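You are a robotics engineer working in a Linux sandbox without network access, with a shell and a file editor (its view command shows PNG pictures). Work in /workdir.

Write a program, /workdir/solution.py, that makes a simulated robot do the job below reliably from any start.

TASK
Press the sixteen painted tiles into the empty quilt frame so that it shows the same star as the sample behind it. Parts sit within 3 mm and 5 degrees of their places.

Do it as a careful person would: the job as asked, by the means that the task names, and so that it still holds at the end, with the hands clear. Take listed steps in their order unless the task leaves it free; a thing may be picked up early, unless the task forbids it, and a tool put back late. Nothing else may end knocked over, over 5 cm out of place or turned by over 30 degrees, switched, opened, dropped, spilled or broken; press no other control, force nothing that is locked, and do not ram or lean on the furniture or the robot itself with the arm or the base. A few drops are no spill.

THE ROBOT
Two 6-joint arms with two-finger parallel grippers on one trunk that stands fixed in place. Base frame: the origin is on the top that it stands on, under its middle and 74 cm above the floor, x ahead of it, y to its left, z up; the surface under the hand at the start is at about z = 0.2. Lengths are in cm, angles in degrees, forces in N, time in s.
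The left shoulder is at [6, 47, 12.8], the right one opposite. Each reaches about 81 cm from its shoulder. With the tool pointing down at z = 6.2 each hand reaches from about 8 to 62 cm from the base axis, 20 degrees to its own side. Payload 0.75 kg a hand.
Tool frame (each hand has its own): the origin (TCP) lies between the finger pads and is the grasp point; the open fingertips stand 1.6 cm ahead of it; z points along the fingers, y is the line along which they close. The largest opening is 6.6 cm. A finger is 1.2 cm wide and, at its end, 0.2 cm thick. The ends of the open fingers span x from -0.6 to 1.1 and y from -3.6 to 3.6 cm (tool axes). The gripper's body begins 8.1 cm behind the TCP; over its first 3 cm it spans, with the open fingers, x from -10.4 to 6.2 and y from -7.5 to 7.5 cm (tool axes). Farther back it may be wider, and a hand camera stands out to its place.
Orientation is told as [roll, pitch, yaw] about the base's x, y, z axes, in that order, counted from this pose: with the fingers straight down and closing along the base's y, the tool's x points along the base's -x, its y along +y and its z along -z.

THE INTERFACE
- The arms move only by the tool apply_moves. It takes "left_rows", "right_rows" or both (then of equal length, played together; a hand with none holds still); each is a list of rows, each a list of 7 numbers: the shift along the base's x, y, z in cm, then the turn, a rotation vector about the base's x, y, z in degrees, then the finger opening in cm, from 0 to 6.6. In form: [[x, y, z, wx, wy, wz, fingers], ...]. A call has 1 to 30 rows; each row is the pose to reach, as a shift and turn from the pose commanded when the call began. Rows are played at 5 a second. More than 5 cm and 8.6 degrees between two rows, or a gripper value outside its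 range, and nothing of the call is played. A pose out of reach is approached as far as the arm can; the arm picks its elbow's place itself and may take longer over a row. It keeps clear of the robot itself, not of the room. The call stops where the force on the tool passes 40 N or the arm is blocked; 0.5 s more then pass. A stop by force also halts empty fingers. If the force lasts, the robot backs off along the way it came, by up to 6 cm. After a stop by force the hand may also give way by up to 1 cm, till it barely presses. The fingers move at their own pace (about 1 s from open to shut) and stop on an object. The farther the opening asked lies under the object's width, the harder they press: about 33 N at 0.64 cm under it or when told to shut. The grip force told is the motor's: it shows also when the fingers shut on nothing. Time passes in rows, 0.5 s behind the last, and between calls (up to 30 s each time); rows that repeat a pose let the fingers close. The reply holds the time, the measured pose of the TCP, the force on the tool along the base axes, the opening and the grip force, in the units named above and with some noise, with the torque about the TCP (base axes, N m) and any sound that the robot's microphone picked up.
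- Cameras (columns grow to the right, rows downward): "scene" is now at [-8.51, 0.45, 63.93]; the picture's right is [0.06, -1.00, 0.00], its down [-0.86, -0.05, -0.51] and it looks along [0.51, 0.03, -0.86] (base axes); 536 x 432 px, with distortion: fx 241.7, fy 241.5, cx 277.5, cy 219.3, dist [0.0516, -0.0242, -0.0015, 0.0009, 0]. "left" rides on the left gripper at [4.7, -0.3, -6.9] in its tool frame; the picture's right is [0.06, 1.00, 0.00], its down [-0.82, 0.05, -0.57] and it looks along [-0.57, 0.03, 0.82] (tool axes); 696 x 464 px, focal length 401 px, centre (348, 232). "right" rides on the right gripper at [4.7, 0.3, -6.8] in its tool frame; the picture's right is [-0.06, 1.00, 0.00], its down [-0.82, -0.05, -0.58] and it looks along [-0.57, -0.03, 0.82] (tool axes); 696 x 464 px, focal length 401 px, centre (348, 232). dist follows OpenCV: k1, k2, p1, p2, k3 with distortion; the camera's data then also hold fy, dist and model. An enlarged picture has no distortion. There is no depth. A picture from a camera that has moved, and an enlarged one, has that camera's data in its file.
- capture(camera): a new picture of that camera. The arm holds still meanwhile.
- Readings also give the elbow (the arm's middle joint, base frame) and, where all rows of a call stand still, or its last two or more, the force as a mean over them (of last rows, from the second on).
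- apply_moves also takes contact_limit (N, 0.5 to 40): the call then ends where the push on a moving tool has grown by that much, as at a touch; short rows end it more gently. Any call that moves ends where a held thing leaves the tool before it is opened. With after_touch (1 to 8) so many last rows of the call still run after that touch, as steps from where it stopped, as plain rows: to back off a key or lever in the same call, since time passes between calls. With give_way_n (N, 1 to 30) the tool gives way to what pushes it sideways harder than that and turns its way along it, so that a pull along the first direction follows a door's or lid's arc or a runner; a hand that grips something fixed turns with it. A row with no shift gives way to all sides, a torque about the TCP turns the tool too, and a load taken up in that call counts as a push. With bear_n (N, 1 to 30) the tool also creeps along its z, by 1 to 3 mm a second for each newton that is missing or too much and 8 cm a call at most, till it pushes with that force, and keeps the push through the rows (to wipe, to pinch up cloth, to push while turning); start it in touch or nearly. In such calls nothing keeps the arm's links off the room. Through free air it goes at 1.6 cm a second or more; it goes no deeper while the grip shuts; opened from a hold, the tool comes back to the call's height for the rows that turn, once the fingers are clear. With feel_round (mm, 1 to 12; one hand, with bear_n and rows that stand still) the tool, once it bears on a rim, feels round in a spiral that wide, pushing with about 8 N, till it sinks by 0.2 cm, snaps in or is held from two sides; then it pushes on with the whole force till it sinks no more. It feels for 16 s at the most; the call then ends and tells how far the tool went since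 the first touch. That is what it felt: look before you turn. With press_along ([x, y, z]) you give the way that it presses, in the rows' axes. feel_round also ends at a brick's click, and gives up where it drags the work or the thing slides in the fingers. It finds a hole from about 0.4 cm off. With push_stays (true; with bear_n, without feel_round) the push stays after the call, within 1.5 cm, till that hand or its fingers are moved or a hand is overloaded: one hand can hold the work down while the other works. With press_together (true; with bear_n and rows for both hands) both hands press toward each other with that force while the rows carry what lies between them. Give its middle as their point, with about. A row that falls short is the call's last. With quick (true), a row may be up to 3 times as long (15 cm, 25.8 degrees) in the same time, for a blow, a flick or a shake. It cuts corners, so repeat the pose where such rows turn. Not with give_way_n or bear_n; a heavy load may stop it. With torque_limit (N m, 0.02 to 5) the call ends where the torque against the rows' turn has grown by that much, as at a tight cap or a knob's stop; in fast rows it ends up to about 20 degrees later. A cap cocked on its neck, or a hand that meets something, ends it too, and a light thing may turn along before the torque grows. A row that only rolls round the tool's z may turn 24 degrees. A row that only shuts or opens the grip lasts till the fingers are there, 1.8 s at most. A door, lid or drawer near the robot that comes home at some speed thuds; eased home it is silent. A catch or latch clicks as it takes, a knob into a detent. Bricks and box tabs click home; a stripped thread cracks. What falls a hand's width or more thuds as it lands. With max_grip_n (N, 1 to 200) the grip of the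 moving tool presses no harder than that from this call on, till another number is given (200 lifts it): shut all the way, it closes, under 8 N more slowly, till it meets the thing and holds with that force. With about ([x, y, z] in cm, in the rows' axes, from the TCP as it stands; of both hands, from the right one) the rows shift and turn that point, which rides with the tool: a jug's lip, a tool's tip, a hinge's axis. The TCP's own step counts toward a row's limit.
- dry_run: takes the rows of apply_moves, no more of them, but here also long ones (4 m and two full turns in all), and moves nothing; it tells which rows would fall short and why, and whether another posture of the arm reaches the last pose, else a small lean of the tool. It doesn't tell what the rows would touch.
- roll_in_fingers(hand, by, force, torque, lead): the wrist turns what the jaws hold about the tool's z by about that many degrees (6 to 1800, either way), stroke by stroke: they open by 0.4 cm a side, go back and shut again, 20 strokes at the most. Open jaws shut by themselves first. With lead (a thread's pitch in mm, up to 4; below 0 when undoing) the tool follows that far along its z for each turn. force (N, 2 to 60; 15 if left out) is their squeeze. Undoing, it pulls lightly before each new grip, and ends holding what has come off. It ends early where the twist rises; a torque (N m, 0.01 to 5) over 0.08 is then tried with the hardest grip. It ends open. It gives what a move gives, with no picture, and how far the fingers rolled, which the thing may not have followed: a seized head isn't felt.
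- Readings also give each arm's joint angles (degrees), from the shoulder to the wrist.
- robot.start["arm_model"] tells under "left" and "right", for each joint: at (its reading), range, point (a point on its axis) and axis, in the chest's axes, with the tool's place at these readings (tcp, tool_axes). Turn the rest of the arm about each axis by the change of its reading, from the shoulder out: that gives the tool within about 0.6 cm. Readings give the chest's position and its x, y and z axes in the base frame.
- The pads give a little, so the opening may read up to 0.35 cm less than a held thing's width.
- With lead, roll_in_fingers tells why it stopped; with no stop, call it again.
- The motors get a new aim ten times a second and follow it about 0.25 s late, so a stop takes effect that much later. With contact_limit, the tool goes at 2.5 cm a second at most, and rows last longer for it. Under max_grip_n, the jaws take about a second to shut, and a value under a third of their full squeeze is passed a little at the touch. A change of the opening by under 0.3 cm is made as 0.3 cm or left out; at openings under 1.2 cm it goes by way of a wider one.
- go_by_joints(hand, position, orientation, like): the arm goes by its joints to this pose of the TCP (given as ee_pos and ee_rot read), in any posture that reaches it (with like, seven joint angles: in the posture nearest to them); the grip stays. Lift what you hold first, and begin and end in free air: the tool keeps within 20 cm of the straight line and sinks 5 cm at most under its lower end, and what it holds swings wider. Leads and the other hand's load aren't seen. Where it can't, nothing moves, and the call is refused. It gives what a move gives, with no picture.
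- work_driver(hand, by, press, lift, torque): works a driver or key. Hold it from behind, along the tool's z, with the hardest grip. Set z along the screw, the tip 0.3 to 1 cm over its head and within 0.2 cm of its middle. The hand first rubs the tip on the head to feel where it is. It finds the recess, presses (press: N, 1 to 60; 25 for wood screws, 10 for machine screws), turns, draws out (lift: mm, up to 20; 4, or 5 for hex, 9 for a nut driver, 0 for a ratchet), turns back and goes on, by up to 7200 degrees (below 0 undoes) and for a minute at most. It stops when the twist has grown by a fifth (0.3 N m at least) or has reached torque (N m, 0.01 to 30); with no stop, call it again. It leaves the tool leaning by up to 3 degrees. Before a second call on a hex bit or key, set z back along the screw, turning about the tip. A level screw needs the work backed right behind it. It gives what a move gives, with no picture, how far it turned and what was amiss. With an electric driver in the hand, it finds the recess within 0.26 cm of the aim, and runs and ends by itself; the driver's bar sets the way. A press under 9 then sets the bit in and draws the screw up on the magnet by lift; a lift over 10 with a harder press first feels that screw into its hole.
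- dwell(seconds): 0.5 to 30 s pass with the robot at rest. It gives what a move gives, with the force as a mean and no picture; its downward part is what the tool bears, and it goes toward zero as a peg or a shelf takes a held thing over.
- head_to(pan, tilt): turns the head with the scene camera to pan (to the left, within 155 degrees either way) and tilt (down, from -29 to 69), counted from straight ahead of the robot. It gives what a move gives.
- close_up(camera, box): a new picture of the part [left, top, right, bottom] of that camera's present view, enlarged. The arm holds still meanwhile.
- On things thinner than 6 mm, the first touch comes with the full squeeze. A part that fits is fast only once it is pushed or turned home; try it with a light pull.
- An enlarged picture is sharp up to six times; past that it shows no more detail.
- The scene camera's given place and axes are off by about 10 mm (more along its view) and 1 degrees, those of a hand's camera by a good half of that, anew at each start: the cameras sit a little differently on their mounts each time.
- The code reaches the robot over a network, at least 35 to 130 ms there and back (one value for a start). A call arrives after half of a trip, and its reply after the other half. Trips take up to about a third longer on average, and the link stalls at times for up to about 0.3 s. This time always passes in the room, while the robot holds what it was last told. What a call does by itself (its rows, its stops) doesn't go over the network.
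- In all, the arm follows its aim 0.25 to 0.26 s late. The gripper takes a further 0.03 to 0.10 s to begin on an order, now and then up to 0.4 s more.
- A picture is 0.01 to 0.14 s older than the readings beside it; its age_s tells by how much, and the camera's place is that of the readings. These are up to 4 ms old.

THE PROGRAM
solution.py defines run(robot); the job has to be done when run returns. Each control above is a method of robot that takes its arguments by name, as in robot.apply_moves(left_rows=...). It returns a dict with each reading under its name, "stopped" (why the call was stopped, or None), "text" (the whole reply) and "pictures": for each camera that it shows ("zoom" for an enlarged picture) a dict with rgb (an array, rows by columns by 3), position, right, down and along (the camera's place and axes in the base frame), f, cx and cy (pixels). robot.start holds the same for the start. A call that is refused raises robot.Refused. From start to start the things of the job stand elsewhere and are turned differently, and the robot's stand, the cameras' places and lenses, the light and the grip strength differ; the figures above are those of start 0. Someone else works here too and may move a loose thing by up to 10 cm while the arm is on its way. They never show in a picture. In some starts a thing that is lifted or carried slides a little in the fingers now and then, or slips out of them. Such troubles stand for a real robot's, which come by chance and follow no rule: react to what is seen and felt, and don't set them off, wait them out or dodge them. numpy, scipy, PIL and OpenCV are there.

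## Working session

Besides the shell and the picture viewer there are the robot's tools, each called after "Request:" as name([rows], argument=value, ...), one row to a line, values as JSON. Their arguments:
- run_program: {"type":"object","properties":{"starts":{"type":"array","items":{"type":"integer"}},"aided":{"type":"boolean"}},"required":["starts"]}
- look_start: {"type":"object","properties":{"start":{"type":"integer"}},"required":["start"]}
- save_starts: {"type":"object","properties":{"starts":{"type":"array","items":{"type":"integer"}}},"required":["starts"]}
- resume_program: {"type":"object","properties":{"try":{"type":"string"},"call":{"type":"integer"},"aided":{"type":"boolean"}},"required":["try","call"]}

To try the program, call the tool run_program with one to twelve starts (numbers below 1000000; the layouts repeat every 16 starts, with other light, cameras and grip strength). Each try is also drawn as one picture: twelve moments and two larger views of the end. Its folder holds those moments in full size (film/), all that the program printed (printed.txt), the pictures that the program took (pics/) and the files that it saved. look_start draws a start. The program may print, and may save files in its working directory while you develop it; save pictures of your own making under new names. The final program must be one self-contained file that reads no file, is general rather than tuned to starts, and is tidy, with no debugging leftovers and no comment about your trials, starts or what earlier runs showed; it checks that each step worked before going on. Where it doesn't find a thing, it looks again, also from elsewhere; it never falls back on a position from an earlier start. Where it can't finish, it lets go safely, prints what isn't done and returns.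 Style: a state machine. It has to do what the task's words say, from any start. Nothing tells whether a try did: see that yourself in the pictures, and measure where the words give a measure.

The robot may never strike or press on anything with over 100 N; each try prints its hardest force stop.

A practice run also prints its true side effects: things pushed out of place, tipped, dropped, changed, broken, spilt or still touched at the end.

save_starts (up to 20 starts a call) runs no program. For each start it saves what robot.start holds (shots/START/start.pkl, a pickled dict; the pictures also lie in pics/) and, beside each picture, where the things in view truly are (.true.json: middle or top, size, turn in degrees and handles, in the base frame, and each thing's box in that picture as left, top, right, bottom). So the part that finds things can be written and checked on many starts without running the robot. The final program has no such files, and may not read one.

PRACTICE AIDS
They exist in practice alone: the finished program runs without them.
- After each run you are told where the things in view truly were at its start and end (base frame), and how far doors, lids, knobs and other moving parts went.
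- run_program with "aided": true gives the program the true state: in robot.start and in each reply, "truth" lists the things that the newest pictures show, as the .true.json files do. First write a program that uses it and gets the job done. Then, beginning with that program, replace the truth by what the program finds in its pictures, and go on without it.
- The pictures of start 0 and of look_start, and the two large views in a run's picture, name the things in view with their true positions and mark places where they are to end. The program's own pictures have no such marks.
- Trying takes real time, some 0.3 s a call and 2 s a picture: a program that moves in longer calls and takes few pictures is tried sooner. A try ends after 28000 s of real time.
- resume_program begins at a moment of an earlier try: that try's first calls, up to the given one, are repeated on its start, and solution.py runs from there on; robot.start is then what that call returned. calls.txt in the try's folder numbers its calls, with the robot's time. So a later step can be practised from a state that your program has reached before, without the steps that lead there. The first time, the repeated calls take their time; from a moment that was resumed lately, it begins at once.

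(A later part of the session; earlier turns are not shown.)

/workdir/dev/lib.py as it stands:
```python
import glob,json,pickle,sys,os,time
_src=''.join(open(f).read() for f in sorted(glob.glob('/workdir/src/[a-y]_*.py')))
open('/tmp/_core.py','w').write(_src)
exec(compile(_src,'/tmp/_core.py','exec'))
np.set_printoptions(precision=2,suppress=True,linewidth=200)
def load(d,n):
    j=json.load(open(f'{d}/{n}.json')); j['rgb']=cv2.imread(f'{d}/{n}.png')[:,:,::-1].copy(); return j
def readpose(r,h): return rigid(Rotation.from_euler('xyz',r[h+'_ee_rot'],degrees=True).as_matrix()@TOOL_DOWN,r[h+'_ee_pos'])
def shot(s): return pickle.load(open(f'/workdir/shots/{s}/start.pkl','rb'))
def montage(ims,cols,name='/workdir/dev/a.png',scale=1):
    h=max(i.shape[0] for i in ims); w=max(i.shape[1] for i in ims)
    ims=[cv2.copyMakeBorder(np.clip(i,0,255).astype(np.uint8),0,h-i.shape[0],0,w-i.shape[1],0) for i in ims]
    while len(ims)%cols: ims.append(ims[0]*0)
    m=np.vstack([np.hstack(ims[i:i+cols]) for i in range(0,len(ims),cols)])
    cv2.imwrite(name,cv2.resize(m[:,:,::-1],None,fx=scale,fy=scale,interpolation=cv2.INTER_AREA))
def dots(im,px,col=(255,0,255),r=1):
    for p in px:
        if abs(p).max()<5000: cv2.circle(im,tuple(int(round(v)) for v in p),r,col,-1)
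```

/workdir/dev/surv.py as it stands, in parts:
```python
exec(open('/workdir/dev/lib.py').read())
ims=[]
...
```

Request:
run_program(starts=[0])

```text
start 0: the program ran to its end; ended at 145 s after 111 calls; force stops 0; side effects: none; picture: runs/007_start0/film.png
truly, at the start (base frame, cm): green and cream tile middle [15.5, 12.4, 1.0], turned -68.0 degrees; green and cream tile middle [25.3, -36.3, 1.0], turned -96.0 degrees; green and cream tile middle [41.4, 32.9, 1.0], turned 66.0 degrees; green and cream tile middle [32.0, 31.7, 1.0], turned -90.0 degrees; red and cream tile middle [22.6, -25.7, 1.0], turned -41.0 degrees; red and cream tile middle [41.3, -18.5, 1.0], turned -17.0 degrees; red and cream tile middle [20.1, 27.7, 1.0], turned -114.0 degrees; red and cream tile middle [28.8, 19.3, 1.0], turned -170.0 degrees; red and cream tile middle [35.7, 43.4, 1.0], turned -62.0 degrees; red and cream tile middle [46.3, 23.5, 1.0], turned 143.0 degrees; red and cream tile middle [42.4, -33.7, 1.0], turned 178.0 degrees; red and cream tile middle [32.7, -18.9, 1.0], turned 164.0 degrees; blue and yellow tile middle [33.9, -28.9, 1.0], turned 84.0 degrees; blue and yellow tile middle [28.2, 39.7, 1.0], turned -81.0 degrees; blue and yellow tile middle [49.7, -23.0, 1.0], turned -56.0 degrees; blue and yellow tile middle [20.5, -15.8, 1.0], turned 50.0 degrees
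truly, at the end (base frame, cm): green and cream tile middle [15.5, 12.4, 1.0], turned -68.0 degrees; green and cream tile middle [25.3, -36.3, 1.0], turned -96.0 degrees; green and cream tile middle [41.4, 32.9, 1.0], turned 66.0 degrees; green and cream tile middle [32.0, 31.7, 1.0], turned -90.0 degrees; red and cream tile middle [22.6, -25.7, 1.0], turned -41.0 degrees; red and cream tile middle [26.5, -0.2, 1.9], turned 0.0 degrees; red and cream tile middle [20.1, 27.7, 1.0], turned -114.0 degrees; red and cream tile middle [28.8, 19.3, 1.0], turned -170.0 degrees; red and cream tile middle [35.7, 43.4, 1.0], turned -62.0 degrees; red and cream tile middle [46.3, 23.5, 1.0], turned 143.0 degrees; red and cream tile middle [42.4, -33.7, 1.0], turned 178.0 degrees; red and cream tile middle [32.7, -18.9, 1.0], turned 164.0 degrees; blue and yellow tile middle [33.9, -28.9, 1.0], turned 84.0 degrees; blue and yellow tile middle [28.2, 39.7, 1.0], turned -81.0 degrees; blue and yellow tile middle [49.7, -23.0, 1.0], turned -56.0 degrees; blue and yellow tile middle [32.8, -0.2, 1.9], turned 90.0 degrees
[ 0.95  0.24  0.04 -0.02  0.06  0.  ] 0.64
    miss [ 0.86  0.23  0.04 -0.03  0.03  0.  ] 0.65
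    miss [0.79 0.02 0.04 0.07 0.01 0.  ] 0.66
    miss [0.8  0.01 0.05 0.06 0.   0.  ] 0.68
  off 0.12 down [ 0.91  0.36  0.11 -0.04  0.19 -0.02] [-2.3 -5.7  2.8] None
  held 0.98 [ 0.01  0.52 -0.59 -0.07  0.02  0.2 ] sd [0.56 0.31 0.2  0.01 0.01 0.02]
  frame 1.0 92 [-0.05  0.04  0.04 -0.01  0.02 -0.01] sd [0.21 0.12 0.05 0.01 0.01 0.02]
  above [-0.05  0.05  0.24  0.09  0.08  0.5 ]
    miss [ 0.45 -0.18  0.24  0.13  0.1   0.  ] 0.5
    miss [ 0.25  0.    0.04  0.07  0.02 -0.  ] 0.5
    miss [-0.02  0.18  0.03 -0.   -0.08  0.  ] 0.53
    miss [ 0.06  0.39  0.13 -0.08 -0.05  0.  ] 0.52
    miss [0.12 0.27 0.12 0.01 0.08 0.  ] 0.37
    miss [0.18 0.29 0.11 0.03 0.12 0.  ] 0.33
    miss [0.18 0.29 0.11 0.03 0.12 0.  ] 0.33
    miss [-0.02  0.38  0.11 -0.01  0.05  0.  ] 0.34
  off 0.08 down [-0.65  0.33 -0.01  0.02 -0.02  0.07] [0.7 1.2 3.3] None
  held 0.97 [ 0.09  0.51 -0.59 -0.08  0.02  0.2 ] sd [0.56 0.32 0.2  0.01 0.01 0.02]
  frame 1.0 143 [-0.03  0.06 -0.05  0.   -0.   -0.  ] sd [0.12 0.07 0.04 0.01 0.01 0.01]
  above [-0.35  0.32 -0.38 -0.18  0.02  0.83]
    miss [ 0.49 -0.06 -0.38 -0.1   0.12  0.  ] 0.83
    miss [-0.2  -0.27 -0.19 -0.03 -0.13  0.  ] 0.85
    miss [ 0.1  -0.46 -0.18  0.03 -0.03  0.  ] 0.84
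    miss [ 0.32 -0.27 -0.08 -0.05  0.06  0.  ] 0.87
    miss [ 0.45 -0.38 -0.07 -0.03  0.09  0.  ] 0.9
    miss [-0.01 -0.61 -0.27  0.1  -0.11  0.  ] 0.93
    miss [ 0.23 -0.52 -0.17  0.04 -0.    0.  ] 0.97
    miss [ 0.14 -0.43 -0.17 -0.03 -0.07  0.  ] 0.98
  off 0.05 down [ 0.46 -0.24 -0.1  -0.12  0.06 -0.3 ] [-4.  -8.9  0.5] None
  held 0.97 [ 0.    0.5  -0.57 -0.07  0.02  0.21] sd [0.57 0.32 0.21 0.01 0.01 0.02]
  frame 0.97 95 [-0.04 -0.03 -0.03  0.02  0.01  0.01] sd [0.22 0.12 0.05 0.01 0.01 0.02]
  bear 6 [ 0.37 -0.14 -0.03 -0.16 -0.03 -0.75] [-0.97 -2.15  6.87] []
  bear 12 [ 0.17 -0.04 -0.04 -0.17 -0.03 -0.75] [ 0.7   1.99 14.14] []
  bear 20 [-0.13  0.06 -0.06 -0.16 -0.04 -0.76] [-1.48 -2.22 19.76] []
  bear 28 [-0.24  0.16 -0.06 -0.17 -0.03 -0.76] [-2.37 -3.24 28.66] []
  held 0.96 [-0.01  0.41 -0.55 -0.07  0.02  0.21] sd [0.57 0.32 0.21 0.01 0.01 0.02]
  frame 1.0 87 [-0.09  0.01  0.01  0.    0.01  0.02] sd [0.21 0.11 0.05 0.01 0.01 0.02]
  opened [-1.53  0.42 -0.09 -0.18 -0.52 -0.71] [-1.55 -0.53 29.06]
  frame 0.93 133 [-0.04 -0.01  0.04 -0.02  0.01 -0.02] sd [0.14 0.1  0.04 0.01 0.01 0.01]
  placed 1.0 [-0.4   0.21  0.05 -0.15 -0.03 -0.3 ]
```

```bash
cd /workdir; head -75 runs/007_start0/printed.txt | cut -c1-170; cat > dev/pics.py <<'E'
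exec(open('/workdir/dev/lib.py').read())
d=sys.argv[1]; names=sorted(n for n in os.listdir(d+'/pics') if n.endswith('png'))
if len(sys.argv)<3: print(names); sys.exit()
sel=[names[int(a)] if a.startswith('-') else [n for n in names if n.startswith(a)][0] for a in sys.argv[3:]]
ims=[]
for n in sel:
    im=cv2.imread(d+'/pics/'+n)[:,:,::-1].copy(); cv2.putText(im,n,(5,im.shape[0]-8),0,.6,(255,255,0),2); ims.append(im)
montage(ims,min(3,len(ims)),scale=float(sys.argv[2]))
E
python3 dev/pics.py runs/007_start0; python3 dev/pics.py runs/007_start0 0.8 -16 -13 -12 -10 -2 -1
```

```text
band [0.36 0.59 0.42 0.11 0.08 0.37]
0.8695652173913043
  frame 1.0 393 [-3.56 -1.83  1.55  0.11 -0.86 -0.35] sd [0.09 0.06 0.04 0.01 0.01 0.01]
  frame 1.0 441 [ 0.58  0.14 -0.09 -0.01  0.18  0.13] sd [0.04 0.05 0.04 0.01 0.01 0.01]
  frame 1.0 259 [-0.11 -0.08  0.   -0.01 -0.03  0.01] sd [0.11 0.09 0.06 0.01 0.01 0.02]
tile 0.7795275590551181 [-0.26  1.96 -0.12 -0.03  0.16 -0.34] [ 21.22 -16.1    1.55] sd [0.97 1.53 0.32 0.01 0.02 0.05]
  arrive [ 0.26  0.36  0.24 -0.02 -0.11  0.06] [2.1 0.4 4.1]
  arrive [-0.14 -0.03 -0.17  0.08 -0.    0.05] [ 1.2  1.4 -4.8]
  low 0.8818897637795275 [-0.59  0.32 -0.17 -0.01  0.05  0.05]
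  closed 4.47 33.2 [ 1.04 -0.01 -1.09]
  held 0.86 [ 0.12  0.31 -0.05  0.03  0.13  0.03] sd [0.45 0.64 0.27 0.01 0.02 0.03]
  frame 0.99 192 [-0.04 -0.05  0.02  0.01 -0.04 -0.  ] sd [0.08 0.05 0.05 0.01 0.01 0.01]
  held 0.81 [-0.14 -0.12 -0.28  0.02  0.15  0.02] sd [0.33 0.6  0.24 0.01 0.01 0.02]
  frame 1.0 136 [-0.   -0.03 -0.03  0.02 -0.01  0.03] sd [0.16 0.09 0.05 0.01 0.01 0.02]
  above [-0.37 -0.45 -0.33 -0.08 -0.02  0.45]
    miss [-0.61 -0.86 -0.33  0.   -0.07  0.  ] 0.45
    miss [-0.42 -1.09 -0.13  0.02  0.02 -0.  ] 0.49
  off 0 down [-0.32 -1.04  0.24 -0.01  0.08 -0.28] [1.7 1.7 5.6] None
  held 0.89 [-0.25 -0.08 -0.32  0.02  0.15  0.02] sd [0.32 0.57 0.23 0.01 0.01 0.02]
  frame 1.0 113 [-0.04  0.   -0.02 -0.02 -0.02 -0.01] sd [0.19 0.1  0.05 0.01 0.01 0.02]
  bear 6 [-0.41 -0.94  0.19  0.05  0.08 -0.85] [2.71 4.42 7.49] []
  bear 12 [-0.32 -0.74  0.08  0.    0.12 -0.88] [ 3.32  5.53 13.52] []
  bear 20 [-0.12 -0.33  0.16 -0.02  0.11 -0.91] [ 0.53  1.72 18.8 ] []
  bear 28 [ 0.08  0.07  0.13 -0.03  0.13 -0.94] [-1.59 -1.88 27.83] []
  held 0.86 [-0.56  0.09 -0.36  0.02  0.14  0.1 ] sd [0.31 0.57 0.23 0.01 0.01 0.02]
  frame 1.0 105 [ 0.05 -0.02  0.   -0.01 -0.    0.02] sd [0.19 0.09 0.05 0.01 0.01 0.02]
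  opened [ 0.46  0.97  0.32 -0.49  0.19 -0.88] [-6.56 -9.79 25.66]
  frame 0.92 140 [ 0.03 -0.02 -0.04  0.01  0.01 -0.02] sd [0.15 0.11 0.05 0.01 0.01 0.02]
  placed 0.9133858267716536 [-0.57  0.34  0.   -0.03  0.14 -0.29]
tile 0.937007874015748 [-0.53 -0.35  0.23 -0.23 -0.09 -0.45] [ 42.15 -18.66   1.46] sd [1.25 0.71 0.31 0.01 0.01 0.04]
  arrive [-0.24 -0.25  0.08  0.11 -0.16 -0.13] [2.5 1.9 4.2]
  arrive [ 0.27  0.16  0.16  0.05 -0.06  0.1 ] [-9.5 -6.4 -0.7]
  arrive [-0.14  0.03 -0.33  0.03  0.05  0.13] [ 9.   7.6 -1.8]
  low 0.9921259842519685 [-0.28  0.2  -0.17  0.01  0.03  0.08]
  closed 4.47 32.8 [ 5.89  5.63 -0.42]
  held 0.95 [-0.09  0.61 -0.59 -0.09  0.02  0.18] sd [0.62 0.33 0.22 0.01 0.01 0.02]
  frame 1.0 268 [ 0.03  0.03 -0.03  0.02 -0.01 -0.02] sd [0.07 0.03 0.04 0.01 0.01 0.01]
  held 0.98 [-0.09  0.46 -0.58 -0.07  0.02  0.21] sd [0.56 0.31 0.2  0.01 0.01 0.02]
  frame 1.0 112 [-0.06  0.02 -0.04  0.01  0.    0.02] sd [0.17 0.09 0.04 0.01 0.01 0.01]
  above [-0.25  0.04 -0.18 -0.2   0.19  0.54]
    miss [ 0.29 -0.21 -0.18 -0.15 -0.01  0.  ] 0.54
    miss [ 0.47 -0.88 -0.06  0.12  0.07  0.  ] 0.51
    miss [ 0.19 -0.69 -0.07  0.03 -0.04  0.  ] 0.53
    miss [ 0.16 -0.48 -0.08 -0.06 -0.02  0.  ] 0.51
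    miss [ 0.27 -0.59 -0.07 -0.03  0.01  0.  ] 0.51
    miss [ 0.27 -0.59 -0.07 -0.04  0.01  0.  ] 0.51
    miss [ 0.38 -0.59 -0.07 -0.03  0.04  0.  ] 0.52
    miss [ 0.29 -0.6  -0.07 -0.04  0.03  0.  ] 0.53
  off 0.3 down [ 0.28 -1.23 -0.27  0.15  0.25 -0.13] [ -5.4 -11.6   3.3] None
  held 0.97 [ 0.08  0.45 -0.61 -0.08  0.02  0.2 ] sd [0.55 0.32 0.2  0.01 0.01 0.02]
  frame 0.99 146 [-0.06  0.05 -0.01  0.   -0.01 -0.03] sd [0.12 0.07 0.04 0.01 0.01 0.01]
  above [-0.38  0.15 -0.2  -0.42 -0.11  0.82]
    miss [ 0.45 -0.23 -0.2  -0.34 -0.16  0.  ] 0.82
    miss [ 0.65 -0.91 -0.08 -0.04 -0.06  0.  ] 0.81
    miss [ 0.84 -1.   -0.08  0.    0.01  0.  ] 0.8
  off 0.2 down [ 1.06 -1.3  -0.17  0.11  0.28 -0.06] [-1.6 -5.8  1. ] None
  held 0.97 [ 0.11  0.54 -0.64 -0.08  0.02  0.2 ] sd [0.56 0.32 0.2  0.01 0.01 0.02]
  frame 1.0 113 [ 0.03  0.02  0.01  0.01  0.02 -0.  ] sd [0.17 0.1  0.04 0.01 0.01 0.01]
  above [-0.28  0.22 -0.07  0.01 -0.14  0.59]
    miss [ 0.32 -0.05 -0.06  0.06 -0.15  0.  ] 0.59
    miss [ 0.62  0.05  0.04  0.01 -0.05  0.  ] 0.6
    miss [ 0.63  0.05  0.04  0.02 -0.04  0.  ] 0.61
    miss [ 0.84  0.24  0.04 -0.02  0.04  0.  ] 0.63
    miss [ 0.95  0.24  0.04 -0.02  0.06  0.  ] 0.64
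    miss [ 0.86  0.23  0.04 -0.03  0.03  0.  ] 0.65
    miss [0.79 0.02 0.04 0.07 0.01 0.  ] 0.66
    miss [0.8  0.01 0.05 0.06 0.   0.  ] 0.68
  off 0.12 down [ 0.91  0.36  0.11 -0.04  0.19 -0.02] [-2.3 -5.7  2.8] None
  held 0.98 [ 0.01  0.52 -0.59 -0.07  0.02  0.2 ] sd [0.56 0.31 0.2  0.01 0.01 0.02]
  frame 1.0 92 [-0.05  0.04  0.04 -0.01  0.02 -0.01] sd [0.21 0.12 0.05 0.01 0.01 0.02]
  above [-0.05  0.05  0.24  0.09  0.08  0.5 ]
    miss [ 0.45 -0.18  0.24  0.13  0.1   0.  ] 0.5
    miss [ 0.25  0.    0.04  0.07  0.02 -0.  ] 0.5
    miss [-0.02  0.18  0.03 -0.   -0.08  0.  ] 0.53
    miss [ 0.06  0.39  0.13 -0.08 -0.05  0.  ] 0.52
['000_left.png', '000_right.png', '000_scene.png', '005_scene.png', '006_zoom.png', '007_zoom.png', '013_right.png', '016_right.png', '018_right.png', '022_right.png', '026_right.png', '031_right.png', '033_right.png', '036_right.png', '042_right.png', '046_right.png', '048_right.png', '053_right.png', '058_right.png', '060_right.png', '074_right.png', '082_right.png', '096_right.png', '109_right.png', '121_right.png', '127_right.png', '130_right.png']
```

View /workdir/dev/a.png

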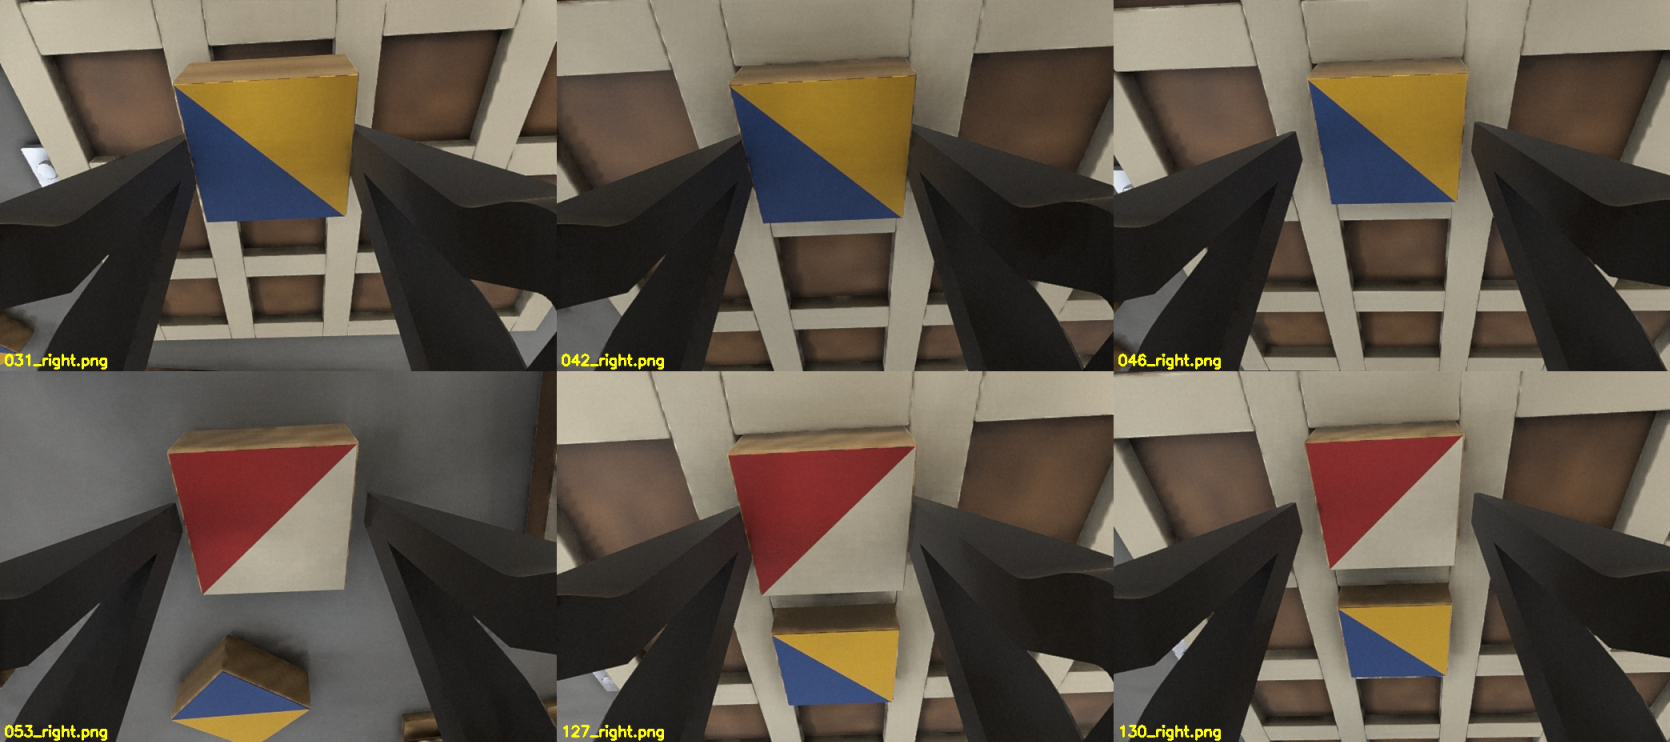

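```bash
cd /workdir && ls -la . src dev runs && cat dev/build.sh && cat src/a_geometry.py src/b_edges.py
```

```text
.:
total 76
drwxr-xr-x  9 agent agent  4096 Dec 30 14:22 .
drwxr-xr-x 22 root  root   4096 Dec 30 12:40 ..
drwxr-xr-x  2 agent agent  4096 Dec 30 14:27 __pycache__
drwxr-xr-x  2 agent agent  4096 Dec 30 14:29 dev
drwxr-xr-x  2 agent agent  4096 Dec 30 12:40 pics
drwxr-xr-x 10 agent agent  4096 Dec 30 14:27 runs
drwxr-xr-x 38 agent agent  4096 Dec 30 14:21 shots
-rw-r--r--  1 agent agent 39785 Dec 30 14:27 solution.py
drwxr-xr-x  2 agent agent  4096 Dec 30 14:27 src
drwxr-xr-x  3 agent agent  4096 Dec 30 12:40 start0

dev:
total 29756
drwxr-xr-x 2 agent agent    4096 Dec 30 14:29 .
drwxr-xr-x 9 agent agent    4096 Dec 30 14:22 ..
-rw-r--r-- 1 agent agent 1568900 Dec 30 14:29 a.png
-rw-r--r-- 1 agent agent  949601 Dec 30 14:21 b.png
-rwxr-xr-x 1 agent agent     112 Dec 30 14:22 build.sh
-rw-r--r-- 1 agent agent   73889 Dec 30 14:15 cal1.pkl
-rw-r--r-- 1 agent agent    1524 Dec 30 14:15 cal1.py
-rw-r--r-- 1 agent agent    2113 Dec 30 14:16 cal2.py
-rw-r--r-- 1 agent agent    1133 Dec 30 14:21 col.py
-rw-r--r-- 1 agent agent    5807 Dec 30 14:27 exp_ins.py
-rw-r--r-- 1 agent agent     838 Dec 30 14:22 exp_survey.py
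-rw-r--r-- 1 agent agent    3080 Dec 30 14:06 geo.py
-rw-r--r-- 1 agent agent     947 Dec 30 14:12 kin.py
-rw-r--r-- 1 agent agent    1173 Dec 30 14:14 lib.py
-rw-r--r-- 1 agent agent 1698167 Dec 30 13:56 m_left_0.png
-rw-r--r-- 1 agent agent 1826280 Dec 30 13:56 m_left_1.png
-rw-r--r-- 1 agent agent 1895812 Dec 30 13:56 m_left_2.png
-rw-r--r-- 1 agent agent 1910862 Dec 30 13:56 m_left_3.png
-rw-r--r-- 1 agent agent 1849197 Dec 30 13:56 m_right_0.png
-rw-r--r-- 1 agent agent 1735450 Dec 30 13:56 m_right_1.png
-rw-r--r-- 1 agent agent 1859312 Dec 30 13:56 m_right_2.png
-rw-r--r-- 1 agent agent 1783401 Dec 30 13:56 m_right_3.png
-rw-r--r-- 1 agent agent 3371964 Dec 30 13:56 m_scene_0.png
-rw-r--r-- 1 agent agent 3282710 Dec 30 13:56 m_scene_1.png
-rw-r--r-- 1 agent agent 3306623 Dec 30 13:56 m_scene_2.png
-rw-r--r-- 1 agent agent 3242143 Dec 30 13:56 m_scene_3.png
-rw-r--r-- 1 agent agent    1122 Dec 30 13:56 mont.py
-rw-r--r-- 1 agent agent     474 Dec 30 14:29 pics.py
-rw-r--r-- 1 agent agent     875 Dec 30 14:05 q1.py
-rw-r--r-- 1 agent agent     606 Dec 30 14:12 q2.py
-rw-r--r-- 1 agent agent     533 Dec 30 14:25 q3.py
-rw-r--r-- 1 agent agent    1794 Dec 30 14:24 surv.py
-rw-r--r-- 1 agent agent    1808 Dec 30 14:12 tips.py
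-rw-r--r-- 1 agent agent    2297 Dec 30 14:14 tips2.py
-rw-r--r-- 1 agent agent    2711 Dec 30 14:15 tips3.py

runs:
total 40
drwxr-xr-x 10 agent agent 4096 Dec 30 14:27 .
drwxr-xr-x  9 agent agent 4096 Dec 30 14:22 ..
drwxr-xr-x  3 agent agent 4096 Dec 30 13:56 002_start1
drwxr-xr-x  4 agent agent 4096 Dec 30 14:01 003_start0
drwxr-xr-x  4 agent agent 4096 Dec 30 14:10 004_start0
drwxr-xr-x  4 agent agent 4096 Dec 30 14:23 006_start1
drwxr-xr-x  4 agent agent 4096 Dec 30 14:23 006_start10
drwxr-xr-x  4 agent agent 4096 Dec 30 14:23 006_start11
drwxr-xr-x  4 agent agent 4096 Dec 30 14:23 006_start15
drwxr-xr-x  4 agent agent 4096 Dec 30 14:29 007_start0

src:
total 52
drwxr-xr-x 2 agent agent  4096 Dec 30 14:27 .
drwxr-xr-x 9 agent agent  4096 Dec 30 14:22 ..
-rw-r--r-- 1 agent agent  2846 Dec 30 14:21 a_geometry.py
-rw-r--r-- 1 agent agent  6590 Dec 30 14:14 b_edges.py
-rw-r--r-- 1 agent agent  5063 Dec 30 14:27 c_models.py
-rw-r--r-- 1 agent agent 10938 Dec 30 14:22 d_tiles.py
-rw-r--r-- 1 agent agent  8541 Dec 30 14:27 e_arm.py
#!/bin/bash
cd /workdir; cat src/[a-y]_*.py ${1:-src/z_run.py} > solution.py; python3 -m py_compile solution.py
"""Press sixteen painted tiles into the quilt frame so that it shows the star of the sample.

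The scene camera reads the sample and finds the frame and the tiles. The hand cameras then measure
each tile and each pocket relative to the fingers, because the arms' own readings are too coarse.
Lengths are in cm and angles in radians unless a name says otherwise; poses are 4 x 4 matrices.
"""
import itertools
from dataclasses import dataclass, field

import cv2
import numpy as np
from scipy.ndimage import gaussian_filter1d
from scipy.optimize import least_squares
from scipy.spatial.transform import Rotation

DEG = np.pi / 180
TILE, THICK = 4.6, 1.9
PITCH, POCKET, DEPTH = 6.4, 4.7, 0.6
FRAME_SIDE = 5 * PITCH - POCKET
FRAME_TOP = 1.4
CELLS = list(itertools.product(range(4), repeat=2))
SIDES = np.array([[1.0, 0, 0], [0, 1, 0], [-1, 0, 0], [0, -1, 0]])
UP = np.array([0.0, 0, 1])
TOOL_DOWN = np.diag([-1.0, 1, -1])


# ---------------------------------------------------------------- geometry

def rot_x(a):
    c, s = np.cos(a), np.sin(a)
    return np.array([[1, 0, 0], [0, c, -s], [0, s, c]])


def rot_y(a):
    c, s = np.cos(a), np.sin(a)
    return np.array([[c, 0, s], [0, 1, 0], [-s, 0, c]])


def rot_z(a):
    c, s = np.cos(a), np.sin(a)
    return np.array([[c, -s, 0], [s, c, 0], [0, 0, 1]])


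def rigid(turn=np.eye(3), place=(0, 0, 0)):
    pose = np.eye(4)
    pose[:3, :3], pose[:3, 3] = turn, place
    return pose


def shift(x=0.0, y=0.0, z=0.0):
    return rigid(place=(x, y, z))


def inverse(pose):
    return rigid(pose[:3, :3].T, -pose[:3, :3].T @ pose[:3, 3])


def apply(pose, points):
    return np.asarray(points) @ pose[:3, :3].T + pose[:3, 3]


def from_vector(vector):
    """The pose for a rotation vector followed by a shift."""
    return rigid(cv2.Rodrigues(np.array(vector[:3], float))[0], vector[3:6])


def to_vector(pose):
    return np.r_[Rotation.from_matrix(pose[:3, :3]).as_rotvec(), pose[:3, 3]]


def wrap(angle):
    return (angle + np.pi) % (2 * np.pi) - np.pi


def unit(vectors):
    return vectors / (np.linalg.norm(vectors, axis=-1, keepdims=True) + 1e-12)


def heading(pose):
    return np.arctan2(pose[1, 0], pose[0, 0])


def slope(pose):
    """The angle between a pose's z axis and the vertical."""
    return np.arccos(np.clip(pose[2, 2], -1, 1))


def cell_centre(cell):
    """A pocket's middle in the frame's axes; rows count from the far side, columns from the left."""
    return np.array([(1.5 - cell[0]) * PITCH, (1.5 - cell[1]) * PITCH, 0.0])


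def tile_corners():
    """The corners of a tile in its own axes, whose origin is the middle of its painted face.

    The corner (+x, +y) is the tip of the red, green or blue half."""
    return np.array([[x * TILE / 2, y * TILE / 2, z] for z in (0, -THICK)
                     for x, y in ((1, 1), (-1, 1), (-1, -1), (1, -1))])


# ---------------------------------------------------------------- pictures and edge fitting

class View:
    """A picture without distortion and its pinhole camera."""

    def __init__(self, picture):
        self.rgb = np.asarray(picture["rgb"], np.float32)
        axes = np.array([picture["right"], picture["down"], picture["along"]], float).T
        self.pose = rigid(Rotation.from_matrix(axes).as_matrix(), picture["position"])
        self.focal = float(picture["f"])
        self.centre = np.array([picture["cx"], picture["cy"]], float) - 0.5

    def project(self, points):
        """The pixels of points given in the camera's axes."""
        return points[..., :2] / np.maximum(points[..., 2:], 0.3) * self.focal + self.centre

    def rays(self, pixels):
        flat = (np.asarray(pixels, float) - self.centre) / self.focal
        return np.concatenate([flat, np.ones_like(flat[..., :1])], axis=-1)

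    def contains(self, pixels, margin=0):
        size = np.array(self.rgb.shape[1::-1])
        return ((pixels >= margin) & (pixels <= size - 1 - margin)).all(axis=-1)

    def sample(self, pixels, image=None):
        image = self.rgb if image is None else image
        flat = np.asarray(pixels, np.float32).reshape(-1, 2)
        grid = np.resize(flat, (len(flat) // 1024 + 1, 1024, 2))
        values = cv2.remap(image, grid, None, cv2.INTER_LINEAR, borderMode=cv2.BORDER_REPLICATE)
        return values.reshape(-1, *image.shape[2:])[:len(flat)].reshape(*pixels.shape[:-1], *image.shape[2:])

    def mask(self, bodies, grow=0):
        """The pixels hidden by convex bodies, each given by its corners in the camera's axes."""
        mask = np.zeros(self.rgb.shape[:2], np.uint8)
        for corners in bodies:
            if corners[:, 2].max() > 1:
                pixels = np.clip(self.project(corners), -8000, 8000).round().astype(np.int32)
                cv2.fillConvexPoly(mask, cv2.convexHull(pixels), 1)
        return cv2.dilate(mask, np.ones((2 * grow + 1,) * 2, np.uint8)) if grow else mask


@dataclass
class Edges:
    """Points on a model's edges, with each edge's direction and the way off the face it bounds."""
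    points: np.ndarray
    along: np.ndarray
    outward: np.ndarray

    @staticmethod
    def of(segments, spacing):
        """Edges from (start, end, outward) triples."""
        rows = []
        for start, end, outward in segments:
            start, end = np.array(start, float), np.array(end, float)
            count = max(2, round(np.linalg.norm(end - start) / spacing))
            rows += [(start + (end - start) * (i + 0.5) / count, end - start, outward) for i in range(count)]
        points, along, outward = (np.array(column, float) for column in zip(*rows))
        return Edges(points, unit(along), unit(outward))

    def __getitem__(self, chosen):
        return Edges(self.points[chosen], self.along[chosen], self.outward[chosen])

    def __len__(self):
        return len(self.points)

    def in_picture(self, view, pose):
        """Each point's pixel, its outward normal in the picture and the pixels per cm that way."""
        pixels = view.project(apply(pose, self.points))
        along = unit(view.project(apply(pose, self.points + 0.01 * self.along)) - pixels)
        normals = along[:, ::-1] * (-1, 1)
        scale = ((view.project(apply(pose, self.points + 0.01 * self.outward)) - pixels) * normals).sum(1) * 100
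        return pixels, normals * np.sign(scale)[:, None], np.abs(scale)


def profiles(view, pixels, normals, reach):
    """The colours across edges, at half-pixel steps from -reach to reach."""
    steps = np.arange(-np.ceil(reach) - 3, np.ceil(reach) + 3.01, 0.5)
    line = pixels[:, None] + normals[:, None] * steps[None, :, None]
    along = (normals[:, ::-1] * (-1, 1))[:, None]
    return steps, sum(view.sample(line + k * along) for k in (-1.2, 0, 1.2)) / 3, line


def peaks(steps, strength, allowed):
    """The sub-pixel place and height of each row's highest allowed peak (height 0 if it has none)."""
    inner = strength[:, 1:-1]
    is_peak = (inner >= strength[:, :-2]) & (inner > strength[:, 2:]) & (allowed[:, 1:-1] > 0)
    best = np.where(is_peak, inner * allowed[:, 1:-1], -1).argmax(1)
    rows = np.arange(len(best))
    before, at, after = (strength[rows, best + k] for k in range(3))
    fraction = np.clip(0.5 * (before - after) / np.minimum(before - 2 * at + after, -1e-6), -1, 1)
    return steps[best + 1] + 0.5 * fraction, np.where(is_peak[rows, best], at, 0)


def find_steps(view, pixels, normals, reach, hidden=None, sign=-1):
    """Where the brightness falls (or, with sign 1, rises) outward near the given pixels."""
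    steps, colours, line = profiles(view, pixels, normals, reach.max())
    strength = sign * 2 * gaussian_filter1d(colours.mean(2), 1.6, axis=1, order=1)
    allowed = (np.abs(steps) <= reach[:, None]) & view.contains(line, 3)
    if hidden is not None:
        allowed &= view.sample(line, hidden) == 0
    offsets, heights = peaks(steps, strength, allowed * (1 - 0.4 * np.abs(steps) / (reach[:, None] + 1)))
    return offsets, heights > 3.5


def solve_pose(view, pose, points, targets, normals, noise, prior, spread):
    """The pose that puts model points on their found edges, with outliers weighted down.

    The pose is drawn toward a prior pose by its spread (six numbers, in the model's axes).
    Returns the pose, the points' misses in pixels and the pose's covariance."""
    for _ in range(6):
        seen = apply(pose, points)
        misses = ((view.project(seen) - targets) * normals).sum(1)
        by_point = np.c_[normals, -(normals * seen[:, :2]).sum(1) / seen[:, 2]] * view.focal / seen[:, 2:]
        by_point = by_point @ pose[:3, :3]
        jacobian = np.c_[np.cross(points, by_point), by_point]
        weights = 1 / (1 + (misses / noise) ** 2) ** 2 / (2 * noise) ** 2
        information = jacobian.T @ (jacobian * weights[:, None]) + np.diag(spread ** -2.0)
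        pull = jacobian.T @ (weights * misses) + to_vector(inverse(prior) @ pose) / spread ** 2
        pose = pose @ from_vector(-np.linalg.solve(information, pull))
    misses = ((view.project(apply(pose, points)) - targets) * normals).sum(1)
    return pose, misses, np.linalg.inv(information)


def spread_of(turn, place):
    return np.r_[np.ones(3) * turn, np.ones(3) * place]


@dataclass
class Fit:
    """A model's pose in a camera's axes, the share of its edges that were found, and the covariance."""
    pose: np.ndarray
    support: float
    count: int = 0
    covariance: np.ndarray = field(default_factory=lambda: np.eye(6))
```

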